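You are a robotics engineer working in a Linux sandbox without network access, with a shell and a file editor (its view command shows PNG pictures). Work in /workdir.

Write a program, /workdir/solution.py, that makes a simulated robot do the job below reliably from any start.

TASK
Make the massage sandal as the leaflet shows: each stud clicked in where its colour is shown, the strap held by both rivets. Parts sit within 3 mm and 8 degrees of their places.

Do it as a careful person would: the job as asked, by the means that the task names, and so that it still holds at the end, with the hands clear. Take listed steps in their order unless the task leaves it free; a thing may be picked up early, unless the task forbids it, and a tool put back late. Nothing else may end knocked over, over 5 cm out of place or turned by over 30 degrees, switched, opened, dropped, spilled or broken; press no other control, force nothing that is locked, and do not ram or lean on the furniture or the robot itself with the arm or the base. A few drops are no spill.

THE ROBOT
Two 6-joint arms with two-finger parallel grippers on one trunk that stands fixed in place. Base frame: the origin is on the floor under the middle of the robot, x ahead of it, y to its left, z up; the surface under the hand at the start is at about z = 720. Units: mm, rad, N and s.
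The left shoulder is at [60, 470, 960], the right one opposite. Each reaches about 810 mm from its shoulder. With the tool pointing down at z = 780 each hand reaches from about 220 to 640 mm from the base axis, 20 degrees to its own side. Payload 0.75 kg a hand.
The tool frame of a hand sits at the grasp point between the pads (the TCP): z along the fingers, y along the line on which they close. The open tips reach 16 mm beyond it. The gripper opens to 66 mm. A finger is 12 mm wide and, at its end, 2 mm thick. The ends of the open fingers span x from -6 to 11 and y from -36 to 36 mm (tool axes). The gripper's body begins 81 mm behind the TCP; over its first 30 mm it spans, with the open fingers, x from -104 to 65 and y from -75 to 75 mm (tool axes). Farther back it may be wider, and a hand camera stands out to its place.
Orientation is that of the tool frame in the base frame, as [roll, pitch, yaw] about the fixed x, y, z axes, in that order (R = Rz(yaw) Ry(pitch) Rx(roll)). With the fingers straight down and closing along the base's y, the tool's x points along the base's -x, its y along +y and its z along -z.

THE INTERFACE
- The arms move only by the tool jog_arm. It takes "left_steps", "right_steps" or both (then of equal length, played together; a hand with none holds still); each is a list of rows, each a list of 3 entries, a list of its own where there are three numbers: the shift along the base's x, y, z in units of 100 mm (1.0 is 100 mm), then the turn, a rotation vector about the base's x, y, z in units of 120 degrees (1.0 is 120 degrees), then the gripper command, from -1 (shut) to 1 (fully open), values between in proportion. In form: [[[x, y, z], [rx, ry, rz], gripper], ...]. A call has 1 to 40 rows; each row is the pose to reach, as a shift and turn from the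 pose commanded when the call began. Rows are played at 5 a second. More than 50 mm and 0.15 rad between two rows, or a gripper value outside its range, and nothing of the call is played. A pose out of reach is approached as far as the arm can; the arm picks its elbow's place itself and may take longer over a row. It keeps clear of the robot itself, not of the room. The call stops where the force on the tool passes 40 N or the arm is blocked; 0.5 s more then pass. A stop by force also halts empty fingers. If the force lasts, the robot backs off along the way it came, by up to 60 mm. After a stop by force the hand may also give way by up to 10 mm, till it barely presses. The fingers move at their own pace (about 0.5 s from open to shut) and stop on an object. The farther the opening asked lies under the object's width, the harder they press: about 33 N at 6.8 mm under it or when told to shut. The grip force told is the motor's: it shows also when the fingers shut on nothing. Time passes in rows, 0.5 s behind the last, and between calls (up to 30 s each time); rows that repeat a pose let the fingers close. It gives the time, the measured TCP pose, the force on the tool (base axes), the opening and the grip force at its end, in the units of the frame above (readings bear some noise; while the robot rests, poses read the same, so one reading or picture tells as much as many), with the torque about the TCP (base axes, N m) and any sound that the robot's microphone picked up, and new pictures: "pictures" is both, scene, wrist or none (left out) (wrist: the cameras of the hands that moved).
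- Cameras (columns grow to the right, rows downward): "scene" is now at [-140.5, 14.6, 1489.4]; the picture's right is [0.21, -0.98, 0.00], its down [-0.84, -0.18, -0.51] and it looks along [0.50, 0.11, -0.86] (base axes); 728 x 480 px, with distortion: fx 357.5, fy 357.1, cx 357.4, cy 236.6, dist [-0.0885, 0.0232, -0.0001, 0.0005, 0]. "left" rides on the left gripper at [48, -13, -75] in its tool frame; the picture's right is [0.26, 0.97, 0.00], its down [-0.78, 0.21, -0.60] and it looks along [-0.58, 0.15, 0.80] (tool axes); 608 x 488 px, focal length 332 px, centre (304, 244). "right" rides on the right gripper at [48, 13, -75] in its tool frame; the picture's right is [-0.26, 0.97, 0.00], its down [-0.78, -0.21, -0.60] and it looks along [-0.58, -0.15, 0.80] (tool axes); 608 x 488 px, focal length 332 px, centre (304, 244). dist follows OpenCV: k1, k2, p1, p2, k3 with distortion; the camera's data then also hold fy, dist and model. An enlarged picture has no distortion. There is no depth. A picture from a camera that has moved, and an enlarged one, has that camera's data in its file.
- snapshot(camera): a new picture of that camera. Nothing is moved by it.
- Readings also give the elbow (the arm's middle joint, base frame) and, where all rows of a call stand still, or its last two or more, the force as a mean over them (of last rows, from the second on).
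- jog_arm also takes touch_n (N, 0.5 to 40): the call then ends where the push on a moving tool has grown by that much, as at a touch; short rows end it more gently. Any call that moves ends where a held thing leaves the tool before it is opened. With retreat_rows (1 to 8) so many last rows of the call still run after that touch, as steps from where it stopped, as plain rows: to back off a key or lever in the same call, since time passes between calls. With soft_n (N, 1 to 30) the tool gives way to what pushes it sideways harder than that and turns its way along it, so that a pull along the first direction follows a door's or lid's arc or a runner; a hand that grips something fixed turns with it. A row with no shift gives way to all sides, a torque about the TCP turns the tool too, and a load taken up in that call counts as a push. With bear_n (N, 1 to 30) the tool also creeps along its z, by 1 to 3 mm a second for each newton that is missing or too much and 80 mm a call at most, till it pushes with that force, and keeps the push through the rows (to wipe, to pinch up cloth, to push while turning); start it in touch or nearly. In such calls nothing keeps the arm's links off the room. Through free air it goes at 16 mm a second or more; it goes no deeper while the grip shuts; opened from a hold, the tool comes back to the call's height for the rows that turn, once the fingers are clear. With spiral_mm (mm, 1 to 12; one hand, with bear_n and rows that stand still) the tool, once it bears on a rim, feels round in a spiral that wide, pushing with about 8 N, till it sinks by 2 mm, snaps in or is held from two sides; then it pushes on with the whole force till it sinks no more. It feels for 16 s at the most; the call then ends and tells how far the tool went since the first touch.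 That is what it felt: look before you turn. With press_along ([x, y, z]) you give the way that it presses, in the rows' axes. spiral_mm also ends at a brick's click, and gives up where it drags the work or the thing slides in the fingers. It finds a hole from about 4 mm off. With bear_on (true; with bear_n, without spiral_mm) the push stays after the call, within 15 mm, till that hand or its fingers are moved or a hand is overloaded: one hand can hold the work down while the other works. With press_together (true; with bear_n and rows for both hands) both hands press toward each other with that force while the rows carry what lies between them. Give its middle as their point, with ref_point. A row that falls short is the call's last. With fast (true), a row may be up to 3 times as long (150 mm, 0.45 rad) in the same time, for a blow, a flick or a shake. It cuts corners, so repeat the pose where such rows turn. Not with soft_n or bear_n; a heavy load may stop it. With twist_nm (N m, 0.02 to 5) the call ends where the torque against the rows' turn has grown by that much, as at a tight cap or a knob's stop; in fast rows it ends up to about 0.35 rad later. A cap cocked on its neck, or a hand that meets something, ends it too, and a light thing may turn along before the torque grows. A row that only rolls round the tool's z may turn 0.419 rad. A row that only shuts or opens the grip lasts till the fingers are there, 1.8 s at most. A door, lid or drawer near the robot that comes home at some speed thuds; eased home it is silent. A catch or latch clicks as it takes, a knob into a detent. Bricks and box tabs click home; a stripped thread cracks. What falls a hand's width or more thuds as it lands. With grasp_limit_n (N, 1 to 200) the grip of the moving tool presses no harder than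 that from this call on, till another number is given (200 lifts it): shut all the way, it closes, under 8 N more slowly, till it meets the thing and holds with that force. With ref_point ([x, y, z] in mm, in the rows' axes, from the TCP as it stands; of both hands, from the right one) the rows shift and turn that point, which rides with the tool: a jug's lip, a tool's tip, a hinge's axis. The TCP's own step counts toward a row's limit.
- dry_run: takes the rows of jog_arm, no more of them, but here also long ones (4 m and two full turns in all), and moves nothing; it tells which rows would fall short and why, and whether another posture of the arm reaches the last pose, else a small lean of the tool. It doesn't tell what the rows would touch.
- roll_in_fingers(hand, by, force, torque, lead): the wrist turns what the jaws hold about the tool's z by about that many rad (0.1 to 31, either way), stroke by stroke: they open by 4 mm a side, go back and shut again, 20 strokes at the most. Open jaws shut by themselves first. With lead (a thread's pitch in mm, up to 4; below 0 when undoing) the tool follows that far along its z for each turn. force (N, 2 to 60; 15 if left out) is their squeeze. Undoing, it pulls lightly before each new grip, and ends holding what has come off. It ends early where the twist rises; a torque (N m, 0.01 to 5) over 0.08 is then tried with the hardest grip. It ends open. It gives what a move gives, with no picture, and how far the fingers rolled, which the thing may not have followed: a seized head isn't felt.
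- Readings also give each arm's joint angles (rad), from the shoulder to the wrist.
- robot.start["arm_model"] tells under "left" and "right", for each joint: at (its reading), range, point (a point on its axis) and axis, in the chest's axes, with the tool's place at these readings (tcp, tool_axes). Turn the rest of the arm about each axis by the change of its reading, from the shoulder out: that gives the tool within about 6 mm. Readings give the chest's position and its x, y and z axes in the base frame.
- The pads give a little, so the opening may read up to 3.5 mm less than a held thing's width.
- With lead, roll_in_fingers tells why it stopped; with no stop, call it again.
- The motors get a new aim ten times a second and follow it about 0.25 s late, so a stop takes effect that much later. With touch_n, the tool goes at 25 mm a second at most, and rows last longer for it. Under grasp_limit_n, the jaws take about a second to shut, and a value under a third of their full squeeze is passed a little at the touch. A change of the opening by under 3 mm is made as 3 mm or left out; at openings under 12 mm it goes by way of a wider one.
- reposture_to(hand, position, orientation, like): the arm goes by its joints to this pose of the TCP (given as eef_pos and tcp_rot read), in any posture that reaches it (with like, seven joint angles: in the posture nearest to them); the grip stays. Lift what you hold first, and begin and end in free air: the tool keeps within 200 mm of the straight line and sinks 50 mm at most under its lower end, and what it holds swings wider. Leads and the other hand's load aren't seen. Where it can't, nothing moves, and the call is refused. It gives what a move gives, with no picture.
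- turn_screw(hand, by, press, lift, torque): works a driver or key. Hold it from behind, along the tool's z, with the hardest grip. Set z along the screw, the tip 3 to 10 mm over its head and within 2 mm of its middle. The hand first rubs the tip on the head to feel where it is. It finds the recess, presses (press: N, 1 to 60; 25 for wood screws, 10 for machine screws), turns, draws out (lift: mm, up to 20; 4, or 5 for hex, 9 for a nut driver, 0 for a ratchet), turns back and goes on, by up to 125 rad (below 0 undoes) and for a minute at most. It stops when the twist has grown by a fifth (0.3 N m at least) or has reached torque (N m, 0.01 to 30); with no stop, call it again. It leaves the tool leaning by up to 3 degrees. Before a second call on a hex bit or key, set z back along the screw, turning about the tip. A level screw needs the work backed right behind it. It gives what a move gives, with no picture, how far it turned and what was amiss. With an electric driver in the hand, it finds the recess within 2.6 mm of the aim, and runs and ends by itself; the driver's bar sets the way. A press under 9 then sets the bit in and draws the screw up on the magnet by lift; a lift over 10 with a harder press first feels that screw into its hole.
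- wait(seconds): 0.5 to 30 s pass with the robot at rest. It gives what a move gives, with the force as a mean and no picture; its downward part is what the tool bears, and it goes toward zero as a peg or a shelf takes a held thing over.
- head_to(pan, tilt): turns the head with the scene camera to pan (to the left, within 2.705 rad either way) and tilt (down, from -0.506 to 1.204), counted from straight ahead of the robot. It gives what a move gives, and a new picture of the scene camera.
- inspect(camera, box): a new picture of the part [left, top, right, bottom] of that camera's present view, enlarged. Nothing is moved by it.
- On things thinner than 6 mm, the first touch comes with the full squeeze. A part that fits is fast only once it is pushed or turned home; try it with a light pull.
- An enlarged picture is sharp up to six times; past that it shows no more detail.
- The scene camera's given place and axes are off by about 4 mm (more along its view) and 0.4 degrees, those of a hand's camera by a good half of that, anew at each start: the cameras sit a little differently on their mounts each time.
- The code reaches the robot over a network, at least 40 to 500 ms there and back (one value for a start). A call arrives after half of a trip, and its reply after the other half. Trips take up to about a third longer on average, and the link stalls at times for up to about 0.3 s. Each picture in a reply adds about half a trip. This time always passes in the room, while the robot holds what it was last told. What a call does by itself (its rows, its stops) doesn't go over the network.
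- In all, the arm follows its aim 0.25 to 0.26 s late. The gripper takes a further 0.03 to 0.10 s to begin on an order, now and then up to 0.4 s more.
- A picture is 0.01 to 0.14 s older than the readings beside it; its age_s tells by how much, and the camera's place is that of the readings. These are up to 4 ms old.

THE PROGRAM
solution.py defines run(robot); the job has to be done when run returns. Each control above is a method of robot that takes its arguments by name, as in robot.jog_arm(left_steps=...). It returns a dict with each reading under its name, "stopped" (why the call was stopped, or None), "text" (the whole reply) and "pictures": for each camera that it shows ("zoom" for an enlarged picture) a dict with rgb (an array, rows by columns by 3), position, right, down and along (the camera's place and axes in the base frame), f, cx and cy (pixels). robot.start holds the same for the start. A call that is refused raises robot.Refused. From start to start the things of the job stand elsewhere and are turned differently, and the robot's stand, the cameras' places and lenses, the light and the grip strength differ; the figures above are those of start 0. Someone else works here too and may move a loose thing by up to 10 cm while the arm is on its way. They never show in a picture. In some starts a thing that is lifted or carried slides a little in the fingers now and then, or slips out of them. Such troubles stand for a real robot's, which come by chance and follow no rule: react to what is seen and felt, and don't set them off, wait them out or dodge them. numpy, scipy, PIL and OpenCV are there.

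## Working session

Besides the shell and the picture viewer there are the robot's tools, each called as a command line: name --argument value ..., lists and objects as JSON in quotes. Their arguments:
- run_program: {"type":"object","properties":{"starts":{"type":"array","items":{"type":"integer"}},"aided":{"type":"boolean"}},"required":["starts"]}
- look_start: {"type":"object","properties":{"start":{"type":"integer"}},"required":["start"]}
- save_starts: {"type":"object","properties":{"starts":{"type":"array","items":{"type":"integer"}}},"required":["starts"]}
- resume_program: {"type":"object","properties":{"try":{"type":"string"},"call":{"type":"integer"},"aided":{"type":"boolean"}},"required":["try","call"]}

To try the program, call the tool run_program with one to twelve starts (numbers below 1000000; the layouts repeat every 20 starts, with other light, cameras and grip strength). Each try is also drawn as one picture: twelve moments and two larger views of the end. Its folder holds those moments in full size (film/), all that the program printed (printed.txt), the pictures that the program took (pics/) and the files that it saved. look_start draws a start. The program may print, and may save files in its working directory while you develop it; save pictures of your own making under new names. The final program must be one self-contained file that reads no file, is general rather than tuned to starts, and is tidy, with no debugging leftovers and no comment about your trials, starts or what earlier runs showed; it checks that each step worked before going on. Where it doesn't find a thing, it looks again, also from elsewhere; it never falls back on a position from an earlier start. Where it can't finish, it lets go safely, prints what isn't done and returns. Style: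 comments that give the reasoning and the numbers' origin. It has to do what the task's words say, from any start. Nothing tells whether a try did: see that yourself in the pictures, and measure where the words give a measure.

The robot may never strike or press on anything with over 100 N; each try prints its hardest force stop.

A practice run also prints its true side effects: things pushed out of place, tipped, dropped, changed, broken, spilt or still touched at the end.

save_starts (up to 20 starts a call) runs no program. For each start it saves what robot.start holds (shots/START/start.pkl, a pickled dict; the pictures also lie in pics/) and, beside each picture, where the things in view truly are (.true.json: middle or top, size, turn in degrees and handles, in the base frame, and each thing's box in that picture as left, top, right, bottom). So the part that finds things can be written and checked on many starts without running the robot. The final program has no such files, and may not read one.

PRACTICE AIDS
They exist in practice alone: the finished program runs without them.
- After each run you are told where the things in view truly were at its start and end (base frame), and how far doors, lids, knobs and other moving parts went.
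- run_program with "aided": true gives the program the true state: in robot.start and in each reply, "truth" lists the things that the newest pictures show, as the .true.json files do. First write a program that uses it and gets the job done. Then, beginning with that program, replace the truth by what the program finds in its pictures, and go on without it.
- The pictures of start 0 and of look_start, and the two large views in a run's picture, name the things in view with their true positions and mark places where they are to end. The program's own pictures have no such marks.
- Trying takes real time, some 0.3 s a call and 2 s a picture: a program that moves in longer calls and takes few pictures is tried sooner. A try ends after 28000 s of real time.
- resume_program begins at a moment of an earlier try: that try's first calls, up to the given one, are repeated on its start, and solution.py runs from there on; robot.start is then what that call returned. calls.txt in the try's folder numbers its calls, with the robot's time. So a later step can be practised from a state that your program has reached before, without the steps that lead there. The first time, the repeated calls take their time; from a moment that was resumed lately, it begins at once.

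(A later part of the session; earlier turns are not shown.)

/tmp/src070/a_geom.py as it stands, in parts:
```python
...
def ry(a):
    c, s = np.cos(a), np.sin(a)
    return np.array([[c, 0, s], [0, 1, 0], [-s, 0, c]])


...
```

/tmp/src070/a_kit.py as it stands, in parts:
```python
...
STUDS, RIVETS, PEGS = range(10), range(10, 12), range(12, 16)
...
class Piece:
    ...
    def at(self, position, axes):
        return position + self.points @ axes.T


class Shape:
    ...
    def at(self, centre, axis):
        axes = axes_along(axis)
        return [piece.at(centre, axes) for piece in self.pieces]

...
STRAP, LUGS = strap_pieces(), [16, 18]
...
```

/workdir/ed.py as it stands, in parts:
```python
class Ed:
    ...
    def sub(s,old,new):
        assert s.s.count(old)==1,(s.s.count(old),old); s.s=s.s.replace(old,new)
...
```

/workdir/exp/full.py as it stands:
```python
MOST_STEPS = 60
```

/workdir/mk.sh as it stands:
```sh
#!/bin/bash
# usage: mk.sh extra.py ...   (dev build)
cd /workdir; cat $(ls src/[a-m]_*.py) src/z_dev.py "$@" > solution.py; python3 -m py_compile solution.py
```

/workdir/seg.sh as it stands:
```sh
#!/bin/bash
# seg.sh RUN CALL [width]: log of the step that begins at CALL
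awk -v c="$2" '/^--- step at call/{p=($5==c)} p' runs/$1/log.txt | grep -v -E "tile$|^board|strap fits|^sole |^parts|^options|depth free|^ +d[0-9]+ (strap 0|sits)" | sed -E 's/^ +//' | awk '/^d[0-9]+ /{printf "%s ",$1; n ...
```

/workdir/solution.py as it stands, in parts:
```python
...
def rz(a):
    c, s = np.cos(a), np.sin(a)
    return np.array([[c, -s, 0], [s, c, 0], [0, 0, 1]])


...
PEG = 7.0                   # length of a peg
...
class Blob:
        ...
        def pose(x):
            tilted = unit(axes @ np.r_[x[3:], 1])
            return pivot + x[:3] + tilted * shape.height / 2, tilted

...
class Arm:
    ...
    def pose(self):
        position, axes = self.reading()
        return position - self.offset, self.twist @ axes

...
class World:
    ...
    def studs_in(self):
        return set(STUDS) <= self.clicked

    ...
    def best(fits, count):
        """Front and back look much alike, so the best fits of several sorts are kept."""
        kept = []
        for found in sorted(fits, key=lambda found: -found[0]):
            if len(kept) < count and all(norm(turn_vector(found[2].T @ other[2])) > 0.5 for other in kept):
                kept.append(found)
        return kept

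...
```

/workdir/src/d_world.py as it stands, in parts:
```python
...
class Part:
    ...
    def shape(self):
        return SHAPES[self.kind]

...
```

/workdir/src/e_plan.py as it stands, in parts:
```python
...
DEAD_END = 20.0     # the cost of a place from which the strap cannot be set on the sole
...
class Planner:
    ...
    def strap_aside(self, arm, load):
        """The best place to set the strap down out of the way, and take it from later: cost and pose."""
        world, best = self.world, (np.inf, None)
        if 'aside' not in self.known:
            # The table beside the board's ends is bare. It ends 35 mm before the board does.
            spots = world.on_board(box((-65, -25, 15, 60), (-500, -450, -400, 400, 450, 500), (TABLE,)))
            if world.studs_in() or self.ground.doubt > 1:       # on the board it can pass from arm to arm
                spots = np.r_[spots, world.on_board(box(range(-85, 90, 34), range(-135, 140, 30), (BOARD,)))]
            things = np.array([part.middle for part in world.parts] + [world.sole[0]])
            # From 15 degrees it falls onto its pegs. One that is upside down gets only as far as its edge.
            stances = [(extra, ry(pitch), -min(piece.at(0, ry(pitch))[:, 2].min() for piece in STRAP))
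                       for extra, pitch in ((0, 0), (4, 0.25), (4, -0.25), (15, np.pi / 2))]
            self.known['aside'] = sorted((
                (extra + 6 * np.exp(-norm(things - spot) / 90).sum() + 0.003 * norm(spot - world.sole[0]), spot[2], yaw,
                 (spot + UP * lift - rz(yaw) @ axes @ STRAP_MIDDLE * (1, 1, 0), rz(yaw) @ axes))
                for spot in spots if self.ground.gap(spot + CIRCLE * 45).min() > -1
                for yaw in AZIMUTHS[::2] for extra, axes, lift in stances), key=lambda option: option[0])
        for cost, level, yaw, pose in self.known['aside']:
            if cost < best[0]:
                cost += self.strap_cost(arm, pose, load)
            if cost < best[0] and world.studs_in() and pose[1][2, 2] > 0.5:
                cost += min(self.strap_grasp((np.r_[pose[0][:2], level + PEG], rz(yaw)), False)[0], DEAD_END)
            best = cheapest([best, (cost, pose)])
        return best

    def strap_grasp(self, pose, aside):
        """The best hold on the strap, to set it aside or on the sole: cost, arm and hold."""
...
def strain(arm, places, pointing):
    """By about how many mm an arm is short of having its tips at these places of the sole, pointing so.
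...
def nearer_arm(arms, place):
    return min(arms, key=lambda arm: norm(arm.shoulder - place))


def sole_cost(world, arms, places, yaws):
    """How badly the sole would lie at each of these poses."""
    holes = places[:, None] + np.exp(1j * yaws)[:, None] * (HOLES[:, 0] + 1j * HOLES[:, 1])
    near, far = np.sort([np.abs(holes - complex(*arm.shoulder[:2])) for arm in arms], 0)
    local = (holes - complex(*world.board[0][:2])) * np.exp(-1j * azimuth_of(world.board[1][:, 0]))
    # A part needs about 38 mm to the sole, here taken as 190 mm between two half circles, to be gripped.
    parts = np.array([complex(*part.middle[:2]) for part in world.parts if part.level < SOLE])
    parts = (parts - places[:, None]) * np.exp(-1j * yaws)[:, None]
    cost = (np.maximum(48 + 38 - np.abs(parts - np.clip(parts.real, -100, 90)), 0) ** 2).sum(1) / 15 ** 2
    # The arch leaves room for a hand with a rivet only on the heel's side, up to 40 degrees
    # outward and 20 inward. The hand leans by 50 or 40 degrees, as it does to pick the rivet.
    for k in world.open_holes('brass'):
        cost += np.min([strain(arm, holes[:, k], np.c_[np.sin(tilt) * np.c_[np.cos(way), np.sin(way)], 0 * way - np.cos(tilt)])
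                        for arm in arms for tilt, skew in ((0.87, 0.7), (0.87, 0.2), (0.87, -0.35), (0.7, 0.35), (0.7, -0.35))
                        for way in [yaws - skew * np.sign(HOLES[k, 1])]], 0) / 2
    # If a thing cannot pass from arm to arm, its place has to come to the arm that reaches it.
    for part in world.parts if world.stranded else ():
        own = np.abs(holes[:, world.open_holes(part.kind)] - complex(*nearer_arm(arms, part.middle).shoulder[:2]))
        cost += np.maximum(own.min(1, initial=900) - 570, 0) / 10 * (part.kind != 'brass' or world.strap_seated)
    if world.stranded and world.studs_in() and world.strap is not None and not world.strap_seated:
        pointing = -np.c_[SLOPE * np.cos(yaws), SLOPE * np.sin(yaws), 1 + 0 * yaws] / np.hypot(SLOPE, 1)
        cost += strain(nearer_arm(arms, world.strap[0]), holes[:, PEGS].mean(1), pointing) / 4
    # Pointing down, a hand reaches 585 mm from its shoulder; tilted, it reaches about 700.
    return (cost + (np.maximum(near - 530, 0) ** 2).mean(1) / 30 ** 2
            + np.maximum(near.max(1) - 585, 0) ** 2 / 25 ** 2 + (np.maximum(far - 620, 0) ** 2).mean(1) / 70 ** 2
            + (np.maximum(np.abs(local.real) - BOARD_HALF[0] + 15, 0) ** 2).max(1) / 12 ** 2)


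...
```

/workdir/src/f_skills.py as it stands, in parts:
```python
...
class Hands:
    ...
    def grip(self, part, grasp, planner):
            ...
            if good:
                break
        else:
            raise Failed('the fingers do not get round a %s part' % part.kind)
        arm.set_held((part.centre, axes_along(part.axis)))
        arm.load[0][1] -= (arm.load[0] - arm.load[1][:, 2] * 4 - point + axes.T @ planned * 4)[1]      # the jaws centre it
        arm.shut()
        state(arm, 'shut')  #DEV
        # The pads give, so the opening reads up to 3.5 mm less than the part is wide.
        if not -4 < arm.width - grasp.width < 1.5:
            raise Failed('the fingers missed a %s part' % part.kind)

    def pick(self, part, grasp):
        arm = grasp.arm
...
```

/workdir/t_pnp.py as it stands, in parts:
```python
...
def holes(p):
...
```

```bash
cd /workdir && cat > /tmp/e5.py <<'EOF'
from ed import Ed
with Ed('src/e_plan.py') as e:
    e.sub("""        cost += strain(nearer_arm(arms, world.strap[0]), holes[:, PEGS].mean(1), pointing) / 4
""", """        cost += np.max([strain(nearer_arm(arms, world.strap[0]), holes[:, k], pointing) for k in PEGS], 0) / 4
""")
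    e.sub("""            stances = [(extra, ry(pitch), -min(piece.at(0, ry(pitch))[:, 2].min() for piece in STRAP))
                       for extra, pitch in ((0, 0), (4, 0.25), (4, -0.25), (15, np.pi / 2))]
""", """            pitches = [(0, 0), (4, 0.25), (4, -0.25)] + [(15, np.pi / 2)] * bool(world.strap[1][2, 2] < 0.8)
            stances = [(extra, ry(pitch), -min(piece.at(0, ry(pitch))[:, 2].min() for piece in STRAP))
                       for extra, pitch in pitches]
""")
EOF
PYTHONPATH=. python3 /tmp/e5.py; grep -n "world.strap\b\|self.strap\b" src/*.py | grep -v DEV | cut -c1-150
```

```text
src/d_world.py:93:        self.board = self.sole = self.strap = None      # poses: place and axes
src/d_world.py:174:        if self.strap is not None and 'strap' not in without and not (self.strap_seated and 'sole' in without):
src/d_world.py:175:            solids += [piece.at(*self.strap) for piece in STRAP]
src/d_world.py:200:            self.strap = self.sole
src/d_world.py:283:        if self.strap is not None:
src/d_world.py:284:            dark[norm(Chart.points - self.strap[0][:2]) < 80] *= 2
src/d_world.py:293:            score, pose = search_strap(view, darkness(view, grey), middle, self.strap, False)
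src/d_world.py:295:                score, pose = max((score, pose), search_strap(view, darkness(view, grey), middle, self.strap, True),
src/d_world.py:299:                self.strap = self.dropped(view, *pose)
src/d_world.py:302:        self.strap = None
src/e_plan.py:308:            pitches = [(0, 0), (4, 0.25), (4, -0.25)] + [(15, np.pi / 2)] * bool(world.strap[1][2, 2] < 0.8)
src/e_plan.py:434:    if world.stranded and world.studs_in() and world.strap is not None and not world.strap_seated:
src/e_plan.py:436:        cost += np.max([strain(nearer_arm(arms, world.strap[0]), holes[:, k], pointing) for k in PEGS], 0) / 4
src/f_skills.py:490:        position, axes = tool_for(world.strap, hold.load)
src/f_skills.py:493:            seen = sight(arm, world.strap, distance == 22)
src/f_skills.py:494:            middle = world.strap[0] + world.strap[1] @ STRAP_MIDDLE
src/f_skills.py:496:            flipped = seen[1][:, 0] @ world.strap[1][:, 0] < 0
src/f_skills.py:497:            world.strap = middle - seen[1] @ STRAP_MIDDLE, seen[1]
src/f_skills.py:500:            position, axes = tool_for(world.strap, hold.load)
src/f_skills.py:503:        arm.set_held(world.strap)
src/f_skills.py:526:        self.world.strap = arm.held()
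src/f_skills.py:576:        world.strap = world.sole
src/g_main.py:83:        elif self.strap_in_the_way() and within(world.on_sole(SOLE_EDGE), world.strap[0] + world.strap[1] @ STRAP_MIDDLE) > -20:
src/g_main.py:99:        return (world.strap is not None and not world.strap_seated
src/g_main.py:100:                and abs((world.strap[0] - world.board[0]) @ world.board[1][:, 1]) < BOARD_HALF[1])
src/g_main.py:105:        if world.strap is None:
src/g_main.py:108:            cost, arm, hold = planner.strap_grasp(world.strap, False)
src/g_main.py:110:            cost, arm, hold = planner.strap_grasp(world.strap, True)
```

```bash
cd /workdir && cat > /tmp/e6.py <<'EOF'
from ed import Ed
with Ed('src/e_plan.py') as e:
    e.sub("""            pitches = [(0, 0), (4, 0.25), (4, -0.25)] + [(15, np.pi / 2)] * bool(world.strap[1][2, 2] < 0.8)
            stances = [(extra, ry(pitch), -min(piece.at(0, ry(pitch))[:, 2].min() for piece in STRAP))
                       for extra, pitch in pitches]
""", """            stances = [(extra, ry(pitch), -min(piece.at(0, ry(pitch))[:, 2].min() for piece in STRAP))
                       for extra, pitch in ((0, 0), (4, 0.25), (4, -0.25), (15, np.pi / 2))]
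""")
    e.sub("""            if cost < best[0] and world.studs_in() and pose[1][2, 2] > 0.5:
                cost += min(self.strap_grasp((np.r_[pose[0][:2], level + PEG], rz(yaw)), False)[0], DEAD_END)
""", """            if cost < best[0] and world.studs_in():
                upright = np.r_[pose[0][:2], level + PEG], rz(yaw)
                cost += min(self.strap_grasp(upright, False)[0], DEAD_END) if pose[1][2, 2] > 0.5 else DEAD_END
""")
EOF
PYTHONPATH=. python3 /tmp/e6.py; ./rs.sh 070_start5002 776 5 && sed -i 's/if world.studs_in() or self.ground.doubt > 1: /if False: /' solution.py && grep -c "if False: " solution.py
```

```text
runs/070_start5002
1
```

resume_program --try "070_start5002" --call 776 --aided true

```text
start 5002: the program ran to its end; ended at 1680 s after 130 calls; force stops 0; side effects: none; picture: runs/073_start5002/film.png
truly, at the start (base frame, mm): wooden sandal sole middle [471.0, 10.0, 742.0], turned -91.0 degrees; black sandal strap middle [308.0, 48.0, 763.0], turned -58.0 degrees; large red massage stud middle [397.0, 186.0, 741.0], turned -123.0 degrees; medium yellow massage stud middle [336.0, 274.0, 738.0], turned -139.0 degrees; small blue massage stud middle [415.0, -199.0, 746.0], turned -91.0 degrees; large red massage stud middle [508.0, -199.0, 741.0], turned 17.0 degrees; medium yellow massage stud middle [472.0, 220.0, 746.0], turned -91.0 degrees; medium yellow massage stud middle [563.0, -219.0, 730.0], turned 25.0 degrees; large red massage stud middle [538.0, 252.0, 741.0], turned -135.0 degrees; medium yellow massage stud middle [404.0, -288.0, 738.0], turned -125.0 degrees; small blue massage stud middle [435.0, 317.0, 736.0], turned -63.0 degrees; brass rivet middle [365.0, -198.0, 743.0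], turned -91.0 degrees; brass rivet middle [334.0, -216.0, 736.0], turned 134.0 degrees; grey work board middle [409.0, 11.0, 732.0], turned -91.0 degrees; pale blue toothbrush middle [715.0, 291.0, 727.0], turned 95.0 degrees
truly, at the end (base frame, mm): wooden sandal sole middle [338.0, 64.0, 742.0], turned -66.0 degrees; black sandal strap middle [346.0, 41.0, 780.0], turned -67.0 degrees; large red massage stud middle [335.0, 110.0, 756.0], turned 104.0 degrees; medium yellow massage stud middle [302.0, 93.0, 756.0], turned -103.0 degrees; small blue massage stud middle [289.0, 128.0, 755.0], turned 149.0 degrees; large red massage stud middle [393.0, -2.0, 756.0], turned 34.0 degrees; medium yellow massage stud middle [323.0, 143.0, 756.0], turned 160.0 degrees; small blue massage stud middle [389.0, -38.0, 755.0], turned -86.0 degrees; large red massage stud middle [294.0, 165.0, 756.0], turned 179.0 degrees; medium yellow massage stud middle [354.0, -17.0, 756.0], turned -106.0 degrees; brass rivet middle [365.0, -142.0, 736.0], turned 66.0 degrees; brass rivet middle [336.0, -216.0, 735.0], turned -173.0 degrees; horsehair polish brush middle [600.0, -680.0, 738.0], turned -78.0 degrees
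Did not work: the arm that reaches the strap does not reach its place
Did not work: the fingers missed a brass part
Not done: 2 brass part(s) not clicked in
```

```bash
cd /workdir && python3 sm.py 073 | cut -c1-900; grep -E "^--- step|^PICK|^LAY|^sole cost|^strap |FAILED" runs/073*/log.txt | cut -c1-170 | head -50; ./seg.sh 070_start5007 914 | grep -E "dome|press|let off|STANDS|sole "; ./seg.sh 070_start5007 941 | grep -E "dome|press|let off|STANDS|sole "; ./seg.sh 070_start5007 969 | tail -8;  ./seg.sh 070_start5007 988 | grep -E "dome|press|let off|STANDS|sole "
```

```text
== runs/073_start5002
@776 FAILED the arm that reaches the strap does not reach its place | @785 tow+ | @811 strap l | @852 r br(327,-215,736) a130 w5.56 FAILED the fingers missed a brass part | @875 r br(359,-197,745) a-40 lay END ['2 brass part(s) not clicked in']
--- step at call 776 t 1430.4 cpu 0.41
strap [466.9, 498.7, 751.5] [-0.0, 0.3, 62.6] ([472.0, 497.0, 753.0], 63.0, 0)
sole cost [0.85]
FAILED the arm that reaches the strap does not reach its place
--- step at call 785 t 1440.2 cpu 11.95
strap [467.0, 498.7, 751.5] [0.0, 0.4, 62.6] ([472.0, 497.0, 753.0], 63.0, 0)
sole cost [32.9]
--- step at call 811 t 1494.2 cpu 17.16
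strap [466.9, 498.7, 751.5] [-0.0, 0.4, 62.5] ([472.0, 497.0, 753.0], 63.0, 0)
sole cost [0.71]
PICK STRAP left 0.78 [-0.2, 0.1, -0.98] 49.0
--- step at call 852 t 1560.0 cpu 22.54
sole cost [0.46]
PICK right brass [327.7, -215.5, 736.0] [-0.71, 0.71, -0.0] tool [0.45, -0.45, -0.77] angle 130.0 width 5.56 15.56
FAILED the fingers missed a brass part
--- step at call 875 t 1602.3 cpu 26.47
sole cost [0.23]
PICK right brass [359.6, -197.9, 745.0] [-0.0, -0.0, -1.0] tool [0.56, -0.32, -0.77] angle -40.0 width 12 25
LAY brass 16.35 [340.8, -132.3, 748.8] [0.85, -0.49, -0.18] [0.56, -0.32, -0.77]
d325 sole [4.4, -3.0, 7.7] [-1.61, 1.27, 2.3] 487 461.0
d326 sole [0.3, -0.16, 0.04] [0.2, 0.01, 0.1] 656 578.0
d327 STANDS brass [72.0] [69.0] [0.31, 1.85, -0.0]
d328 sole [0.18, 0.47, 0.03] [0.29, 0.09, -0.14] 481 422.0
[dome 1.4] 1739.2 [381.0, -67.2, 785.3] F [-4.6, 5.6, 5.9] w 0.0  
[press 7] 1741.7 [385.7, -65.7, 778.1] F [4.2, 2.3, 2.7] w 0.0  
[press 14] 1744.1 [386.1, -65.5, 773.8] F [-2.2, 4.8, 19.7] w 0.0  
[press 21] 1746.5 [386.0, -66.3, 773.7] F [1.4, 1.1, 26.8] w 0.0  
[press 28] 1748.9 [386.5, -67.8, 773.5] F [-3.5, 5.9, 38.3] w 0.0  
[let off] 1752.1 [385.8, -64.5, 774.4] F [8.9, -4.0, 3.2] w 0.0  
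d332 sole [3.9, -2.7, 7.4] [-1.5, 1.23, 2.37] 493 451.0
d333 sole [0.64, 0.25, -0.05] [0.16, -0.04, 0.19] 664 576.0
d334 STANDS brass [72.0] [70.0] [0.22, 1.81, -0.02]
d335 sole [-0.28, 0.16, 0.23] [0.02, 0.07, 0.04] 550 447.0
[dome 1.2] 1791.9 [378.4, -67.3, 785.1] F [-3.7, 4.1, 4.8] w 0.0  
[press 7] 1794.3 [384.4, -64.5, 774.1] F [0.5, 1.6, 9.4] w 0.0  
[press 14] 1796.7 [384.5, -65.0, 773.8] F [1.5, -0.1, 19.4] w 0.0  
[press 21] 1799.2 [384.6, -65.7, 773.3] F [-0.4, 3.3, 30.1] w 0.0  
[press 27] 1801.3 [384.8, -66.4, 773.5] F [-2.5, 5.2, 35.6] w 0.0  
[let off] 1804.6 [384.5, -65.4, 774.2] F [6.9, -4.1, 3.2] w 0.0  
miss [-0.57, 1.63, 2.17] [-0.9, -0.8, 1.3]
d340 sole [-0.38, -1.45, 1.35] [0.8, -0.79, 0.27] 263 160.0
d341 STANDS brass [48.0] [44.0] [-0.16, 0.19, 1.42]
miss [-0.1, -1.38, -1.48] [7.7, 8.5, -1.1]
miss [-0.09, 0.14, -1.08] [6.8, 7.1, -2.1]
spots 1 [0]
d342 sole [0.57, 2.31, -1.1] [-8.0, -0.1, -1.2] 155 38.0
FAILED the sole does not look as it should
d346 sole [2.3, -6.9, -1.5] [-2.99, -0.41, 2.75] 174 110.0
d347 sole [0.64, -0.68, 0.16] [0.64, -0.54, 0.1] 221 180.0
d348 STANDS brass [47.0] [46.0] [0.02, 0.34, 1.96]
d349 sole [-0.11, -0.38, -1.07] [-0.19, -1.46, 0.33] 157 118.0
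[dome 2.9] 1879.0 [376.3, -70.6, 786.6] F [-6.7, -6.9, 5.3] w 0.0  
[press 7] 1881.0 [376.3, -70.3, 784.8] F [-8.5, -9.0, 19.2] w 0.0  heard: snap
[let off] 1882.2 [376.2, -70.2, 784.8] F [-2.0, -3.0, 11.2] w 0.0  
```

```bash
cd /workdir && for c in 762 782 804 827; do ./seg.sh 070_start5010 $c 170 | grep -E "^---|PICK|part |TOUCH|grip miss|squeeze|shut|FAILED"; done; for r in 053_start110 043_start50; do python3 sm.py $r | tr '|' '\n' | grep ",726)"; done
```

```text
--- step at call 762 t 1380.7 cpu 103.36
PICK right brass [383.6, -275.8, 726.0] [1.0, 0.02, 0.0] tool [-0.01, 0.64, -0.77] angle -49.95 width 22 32
d301 part [-3.2, -2.3, -0.1] [1.0, 0.02, 0.01] [59.0, 48.0] [50.0, 48.0]
d302 part [-0.28, -0.91, 0.32] [1.0, 0.04, -0.01] [57.0, 46.0] [52.0, 46.0]
d303 part [-0.07, -0.64, 0.15] [1.0, 0.07, -0.02] [57.0, 46.0] [55.0, 46.0]
TOUCH brass -0.39 -0.17 [-5.1, -1.9, 6.2]
grip miss [-0.3, -0.03, -0.52] False
squeeze 3 9.8
squeeze 10 8.4
squeeze 200 8.4
[shut] 1414.8 [386.8, -285.8, 737.2] F [1.1, 0.0, 0.6] w 8.4  
FAILED the fingers missed a brass part
--- step at call 782 t 1418.4 cpu 105.81
PICK right brass [390.5, -273.8, 726.0] [1.0, 0.09, -0.0] tool [-0.06, 0.64, -0.77] angle -122.4 width 22 28
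d308 part [-2.76, -2.98, 1.82] [0.99, 0.11, -0.09] [57.0, 49.0] [50.0, 46.0]
d309 part [-0.19, 0.29, -0.18] [0.98, 0.13, -0.13] [57.0, 49.0] [49.0, 49.0]
d310 part [-0.02, 0.28, -0.72] [0.99, 0.12, -0.07] [57.0, 49.0] [48.0, 46.0]
grip miss [0.04, -1.04, -0.03] False
squeeze 3 9.5
squeeze 10 8.4
squeeze 200 8.4
[shut] 1461.7 [395.0, -288.1, 735.0] F [-3.9, -1.2, 1.7] w 8.4  
FAILED the fingers missed a brass part
--- step at call 804 t 1465.7 cpu 108.58
PICK right brass [398.9, -275.4, 726.0] [0.99, 0.16, -0.0] tool [-0.12, 0.76, -0.64] angle 139.7 width 22 28
d315 part [-4.1, -1.0, -0.2] [0.99, 0.17, -0.01] [59.0, 48.0] [51.0, 47.0]
d316 part [-0.36, -0.84, 0.3] [0.98, 0.21, -0.02] [58.0, 47.0] [54.0, 47.0]
d317 part [0.14, 0.83, -0.81] [0.98, 0.2, -0.02] [57.0, 46.0] [52.0, 46.0]
grip miss [-0.32, -0.19, 0.68] False
squeeze 3 8.1
squeeze 10 8.1
squeeze 200 8.1
[shut] 1507.3 [403.0, -288.7, 737.1] F [-2.9, -1.3, 4.0] w 8.1  
FAILED the fingers missed a brass part
--- step at call 827 t 1511.9 cpu 111.46
PICK right brass [404.6, -274.7, 726.0] [0.97, 0.25, 0.0] tool [-0.01, 0.17, -0.98] angle 80.0 width 23 33
d322 part [-4.1, 1.5, 2.9] [0.96, 0.23, -0.15] [58.0, 48.0] [49.0, 41.0]
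d323 part [-0.22, -0.22, -0.87] [0.96, 0.22, -0.16] [57.0, 49.0] [46.0, 49.0]
d324 part [-0.47, -0.11, -1.12] [0.96, 0.22, -0.15] [57.0, 49.0] [42.0, 49.0]
grip miss [0.03, -0.57, 0.37] False
squeeze 3 22.4
squeeze 10 22.1
squeeze 200 21.6
[shut] 1555.2 [406.2, -281.7, 737.8] F [0.8, -1.0, 3.2] w 21.6  
 @748 r br(390,-287,726) a-50 w22 lay 
```

```bash
cd /workdir && cat > /tmp/e7.py <<'EOF'
from ed import Ed
with Ed('src/f_skills.py') as e:
    e.sub("""        # The pads give, so the opening reads up to 3.5 mm less than the part is wide.
        if not -4 < arm.width - grasp.width < 1.5:
""", """        # The pads give, so the opening reads up to 3.5 mm less than the part is wide.
        # From end to end, a pad may pass the stem and bear on the head's underside, which holds as well.
        widths = (grasp.width, part.shape.height) if abs(axes[:, 1] @ planned) > 0.9 else (grasp.width,)
        if not any(-4 < arm.width - width < 1.5 for width in widths):
""")
EOF
PYTHONPATH=. python3 /tmp/e7.py; ./rs.sh 070_start5010 762 5
```

```text
runs/070_start5010
```

resume_program --try "070_start5010" --call 762 --aided true

```text
start 5010: the program ran to its end; ended at 1596 s after 110 calls; force stops 0; side effects: none; picture: runs/074_start5010/film.png
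truly, at the start (base frame, mm): wooden sandal sole middle [477.0, 29.0, 742.0], turned 88.0 degrees; black sandal strap middle [317.0, 126.0, 763.0], turned -85.0 degrees; large red massage stud middle [420.0, 260.0, 747.0], turned -90.0 degrees; medium yellow massage stud middle [287.0, 348.0, 738.0], turned -29.0 degrees; small blue massage stud middle [420.0, -160.0, 746.0], turned -90.0 degrees; large red massage stud middle [522.0, -183.0, 741.0], turned -48.0 degrees; medium yellow massage stud middle [467.0, 222.0, 738.0], turned -37.0 degrees; small blue massage stud middle [273.0, 253.0, 736.0], turned 89.0 degrees; medium yellow massage stud middle [532.0, -236.0, 738.0], turned -55.0 degrees; large red massage stud middle [472.0, 342.0, 741.0], turned 94.0 degrees; medium yellow massage stud middle [446.0, -257.0, 738.0], turned 0.0 degrees; small blue massage stud middle [420.0, 310.0, 746.0], turned -90.0 degrees; brass rivet middle [350.0, -133.0, 736.0], turned 81.0 degrees; brass rivet middle [386.0, -278.0, 726.0], turned -88.0 degrees; grey work board middle [410.0, 50.0, 732.0], turned -90.0 degrees; pale blue toothbrush middle [715.0, 341.0, 727.0], turned 95.0 degrees
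truly, at the end (base frame, mm): wooden sandal sole middle [366.0, 16.0, 742.0], turned 130.0 degrees; black sandal strap middle [351.0, 36.0, 780.0], turned 130.0 degrees; large red massage stud middle [381.0, -28.0, 756.0], turned 160.0 degrees; small blue massage stud middle [369.0, 16.0, 755.0], turned -165.0 degrees; large red massage stud middle [437.0, -68.0, 756.0], turned -35.0 degrees; medium yellow massage stud middle [327.0, 89.0, 756.0], turned 74.0 degrees; small blue massage stud middle [431.0, -31.0, 755.0], turned 104.0 degrees; medium yellow massage stud middle [408.0, -2.0, 756.0], turned 88.0 degrees; large red massage stud middle [294.0, 63.0, 756.0], turned -3.0 degrees; medium yellow massage stud middle [403.0, -55.0, 756.0], turned 166.0 degrees; small blue massage stud middle [287.0, 98.0, 755.0], turned -143.0 degrees; brass rivet middle [399.0, 39.0, 756.0], turned -63.0 degrees; brass rivet middle [340.0, -11.0, 756.0], turned 0.0 degrees
Did not work: the fingers missed a brass part
Done: ten studs and both rivets have clicked in.
```

```bash
cd /workdir && python3 sm.py 074 | cut -c1-900; grep -E "^--- step|^PICK|^LAY|squeeze|laid|FAILED" runs/074*/log.txt | cut -c1-170 | head -30; ./seg.sh 070_start5000 519 | tail -5; ./seg.sh 070_start5007 786 | tail -6;  ./seg.sh 070_start5019 742 | tail -6; ./seg.sh 070_start5013 127 | tail -6
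```

```text
== runs/074_start5010
@762 r br(383,-275,726) a-49 w22 FAILED the fingers missed a brass part | @782 r br(390,-274,726) a-120 w22 lay | @807 r br(304,-186,736) a50 SET10 try1 | @866 END []
--- step at call 762 t 1380.7 cpu 1.03
PICK right brass [383.6, -275.8, 726.0] [1.0, 0.02, 0.0] tool [-0.01, 0.64, -0.77] angle -49.95 width 22 32
      squeeze 3 22.1
      squeeze 10 21.6
      squeeze 200 12.6
FAILED the fingers missed a brass part
--- step at call 782 t 1419.0 cpu 4.19
PICK right brass [390.3, -274.7, 726.0] [1.0, -0.0, 0.0] tool [0.0, 0.5, -0.87] angle -120.0 width 22 32
      squeeze 3 9.2
      squeeze 10 9.2
      squeeze 200 8.7
LAY brass 9.17 [315.7, -192.5, 749.8] [0.0, 1.0, -0.01] [-0.17, 0.0, -0.98]
  [laid 3.1] 1476.0 [314.8, -193.8, 752.9] F [-0.2, -0.7, 6.0] w 8.1  
--- step at call 807 t 1479.9 cpu 8.71
PICK right brass [304.0, -186.6, 736.0] [0.06, 1.0, -0.0] tool [0.04, 0.64, -0.77] angle 50.0 width 12 25
      squeeze 3 11.8
      squeeze 10 11.2
      squeeze 200 10.9
--- step at call 866 t 1585.3 cpu 11.33
hemmed set()
PICK left red [644.0, 393.2, 733.0] [0.0, 0.0, 1.0] tool [0.54, 0.54, -0.64] angle -130.0 width 5.56 15.56
arrived left [0.6, -1.2, 3.4] [0.35, -0.17, -0.35]
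d199 part [-31.3, 74.0, 5.5] [0.0, -0.05, 1.0] [103.0, 23.0] [97.0, 20.0]
FAILED it is not where it was
d283 examine brass 0.46 [480.2, -191.7, 736.0] [-0.49, 0.87, -0.0] 730.0 seen-off [5.7, -9.2, 1.2] ([482.0, -193.0, 736.0], 27.0, 90)
hemmed set()
PICK right brass [480.2, -191.7, 736.0] [-0.49, 0.87, -0.0] tool [-0.32, 0.56, -0.77] angle 50.0 width 12 25
arrived right [0.63, -0.24, 1.69] [-0.13, 0.21, -0.36]
d284 part [33.2, 50.4, -1.6] [-0.18, 0.98, -0.06] [67.0, 39.0] [67.0, 39.0]
FAILED it is not where it was
d275 examine blue 0.3 [360.9, 126.5, 736.5] [0.89, 0.45, 0.0] 730.0 seen-off [4.3, 4.5, -0.5] ([355.0, 124.0, 736.0], -61.0, 90)
hemmed set()
PICK left blue [360.9, 126.5, 736.5] [0.89, 0.45, 0.0] tool [0.0, 0.0, -1.0] angle -90.0 width 13.0 26.0
arrived left [-1.0, 0.44, -1.37] [-0.19, 0.16, 0.24]
d276 d277 part [89.0, 19.6, -0.7] [0.86, 0.5, 0.04] [53.0, 13.0] [53.0, 13.0]
FAILED it is not where it was
d43 strap [347.8, -712.7, 752.0] [0.64, -0.26, -2.45] ([340.0, -704.0, 753.0], -2.0, 0)
hemmed {1, 3, 9, 7}
PICK right blue [354.8, -30.0, 736.5] [-0.65, -0.76, 0.0] tool [0.11, 0.13, -0.98] angle 100.0 width 13.0 26.0
arrived right [0.18, 1.73, 2.44] [0.46, -0.13, -0.18]
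d47 d48 part [54.2, 73.8, 33.8] [-0.46, -0.81, 0.36] [62.0, 0.0] [12.0, 0.0]
FAILED the blue part does not look as it should
```

```bash
cd /workdir && rm -rf /tmp/src075 && cp -r src /tmp/src075 && ./mk.sh exp/full.py && grep -c "if False" solution.py
```

```text
0
```

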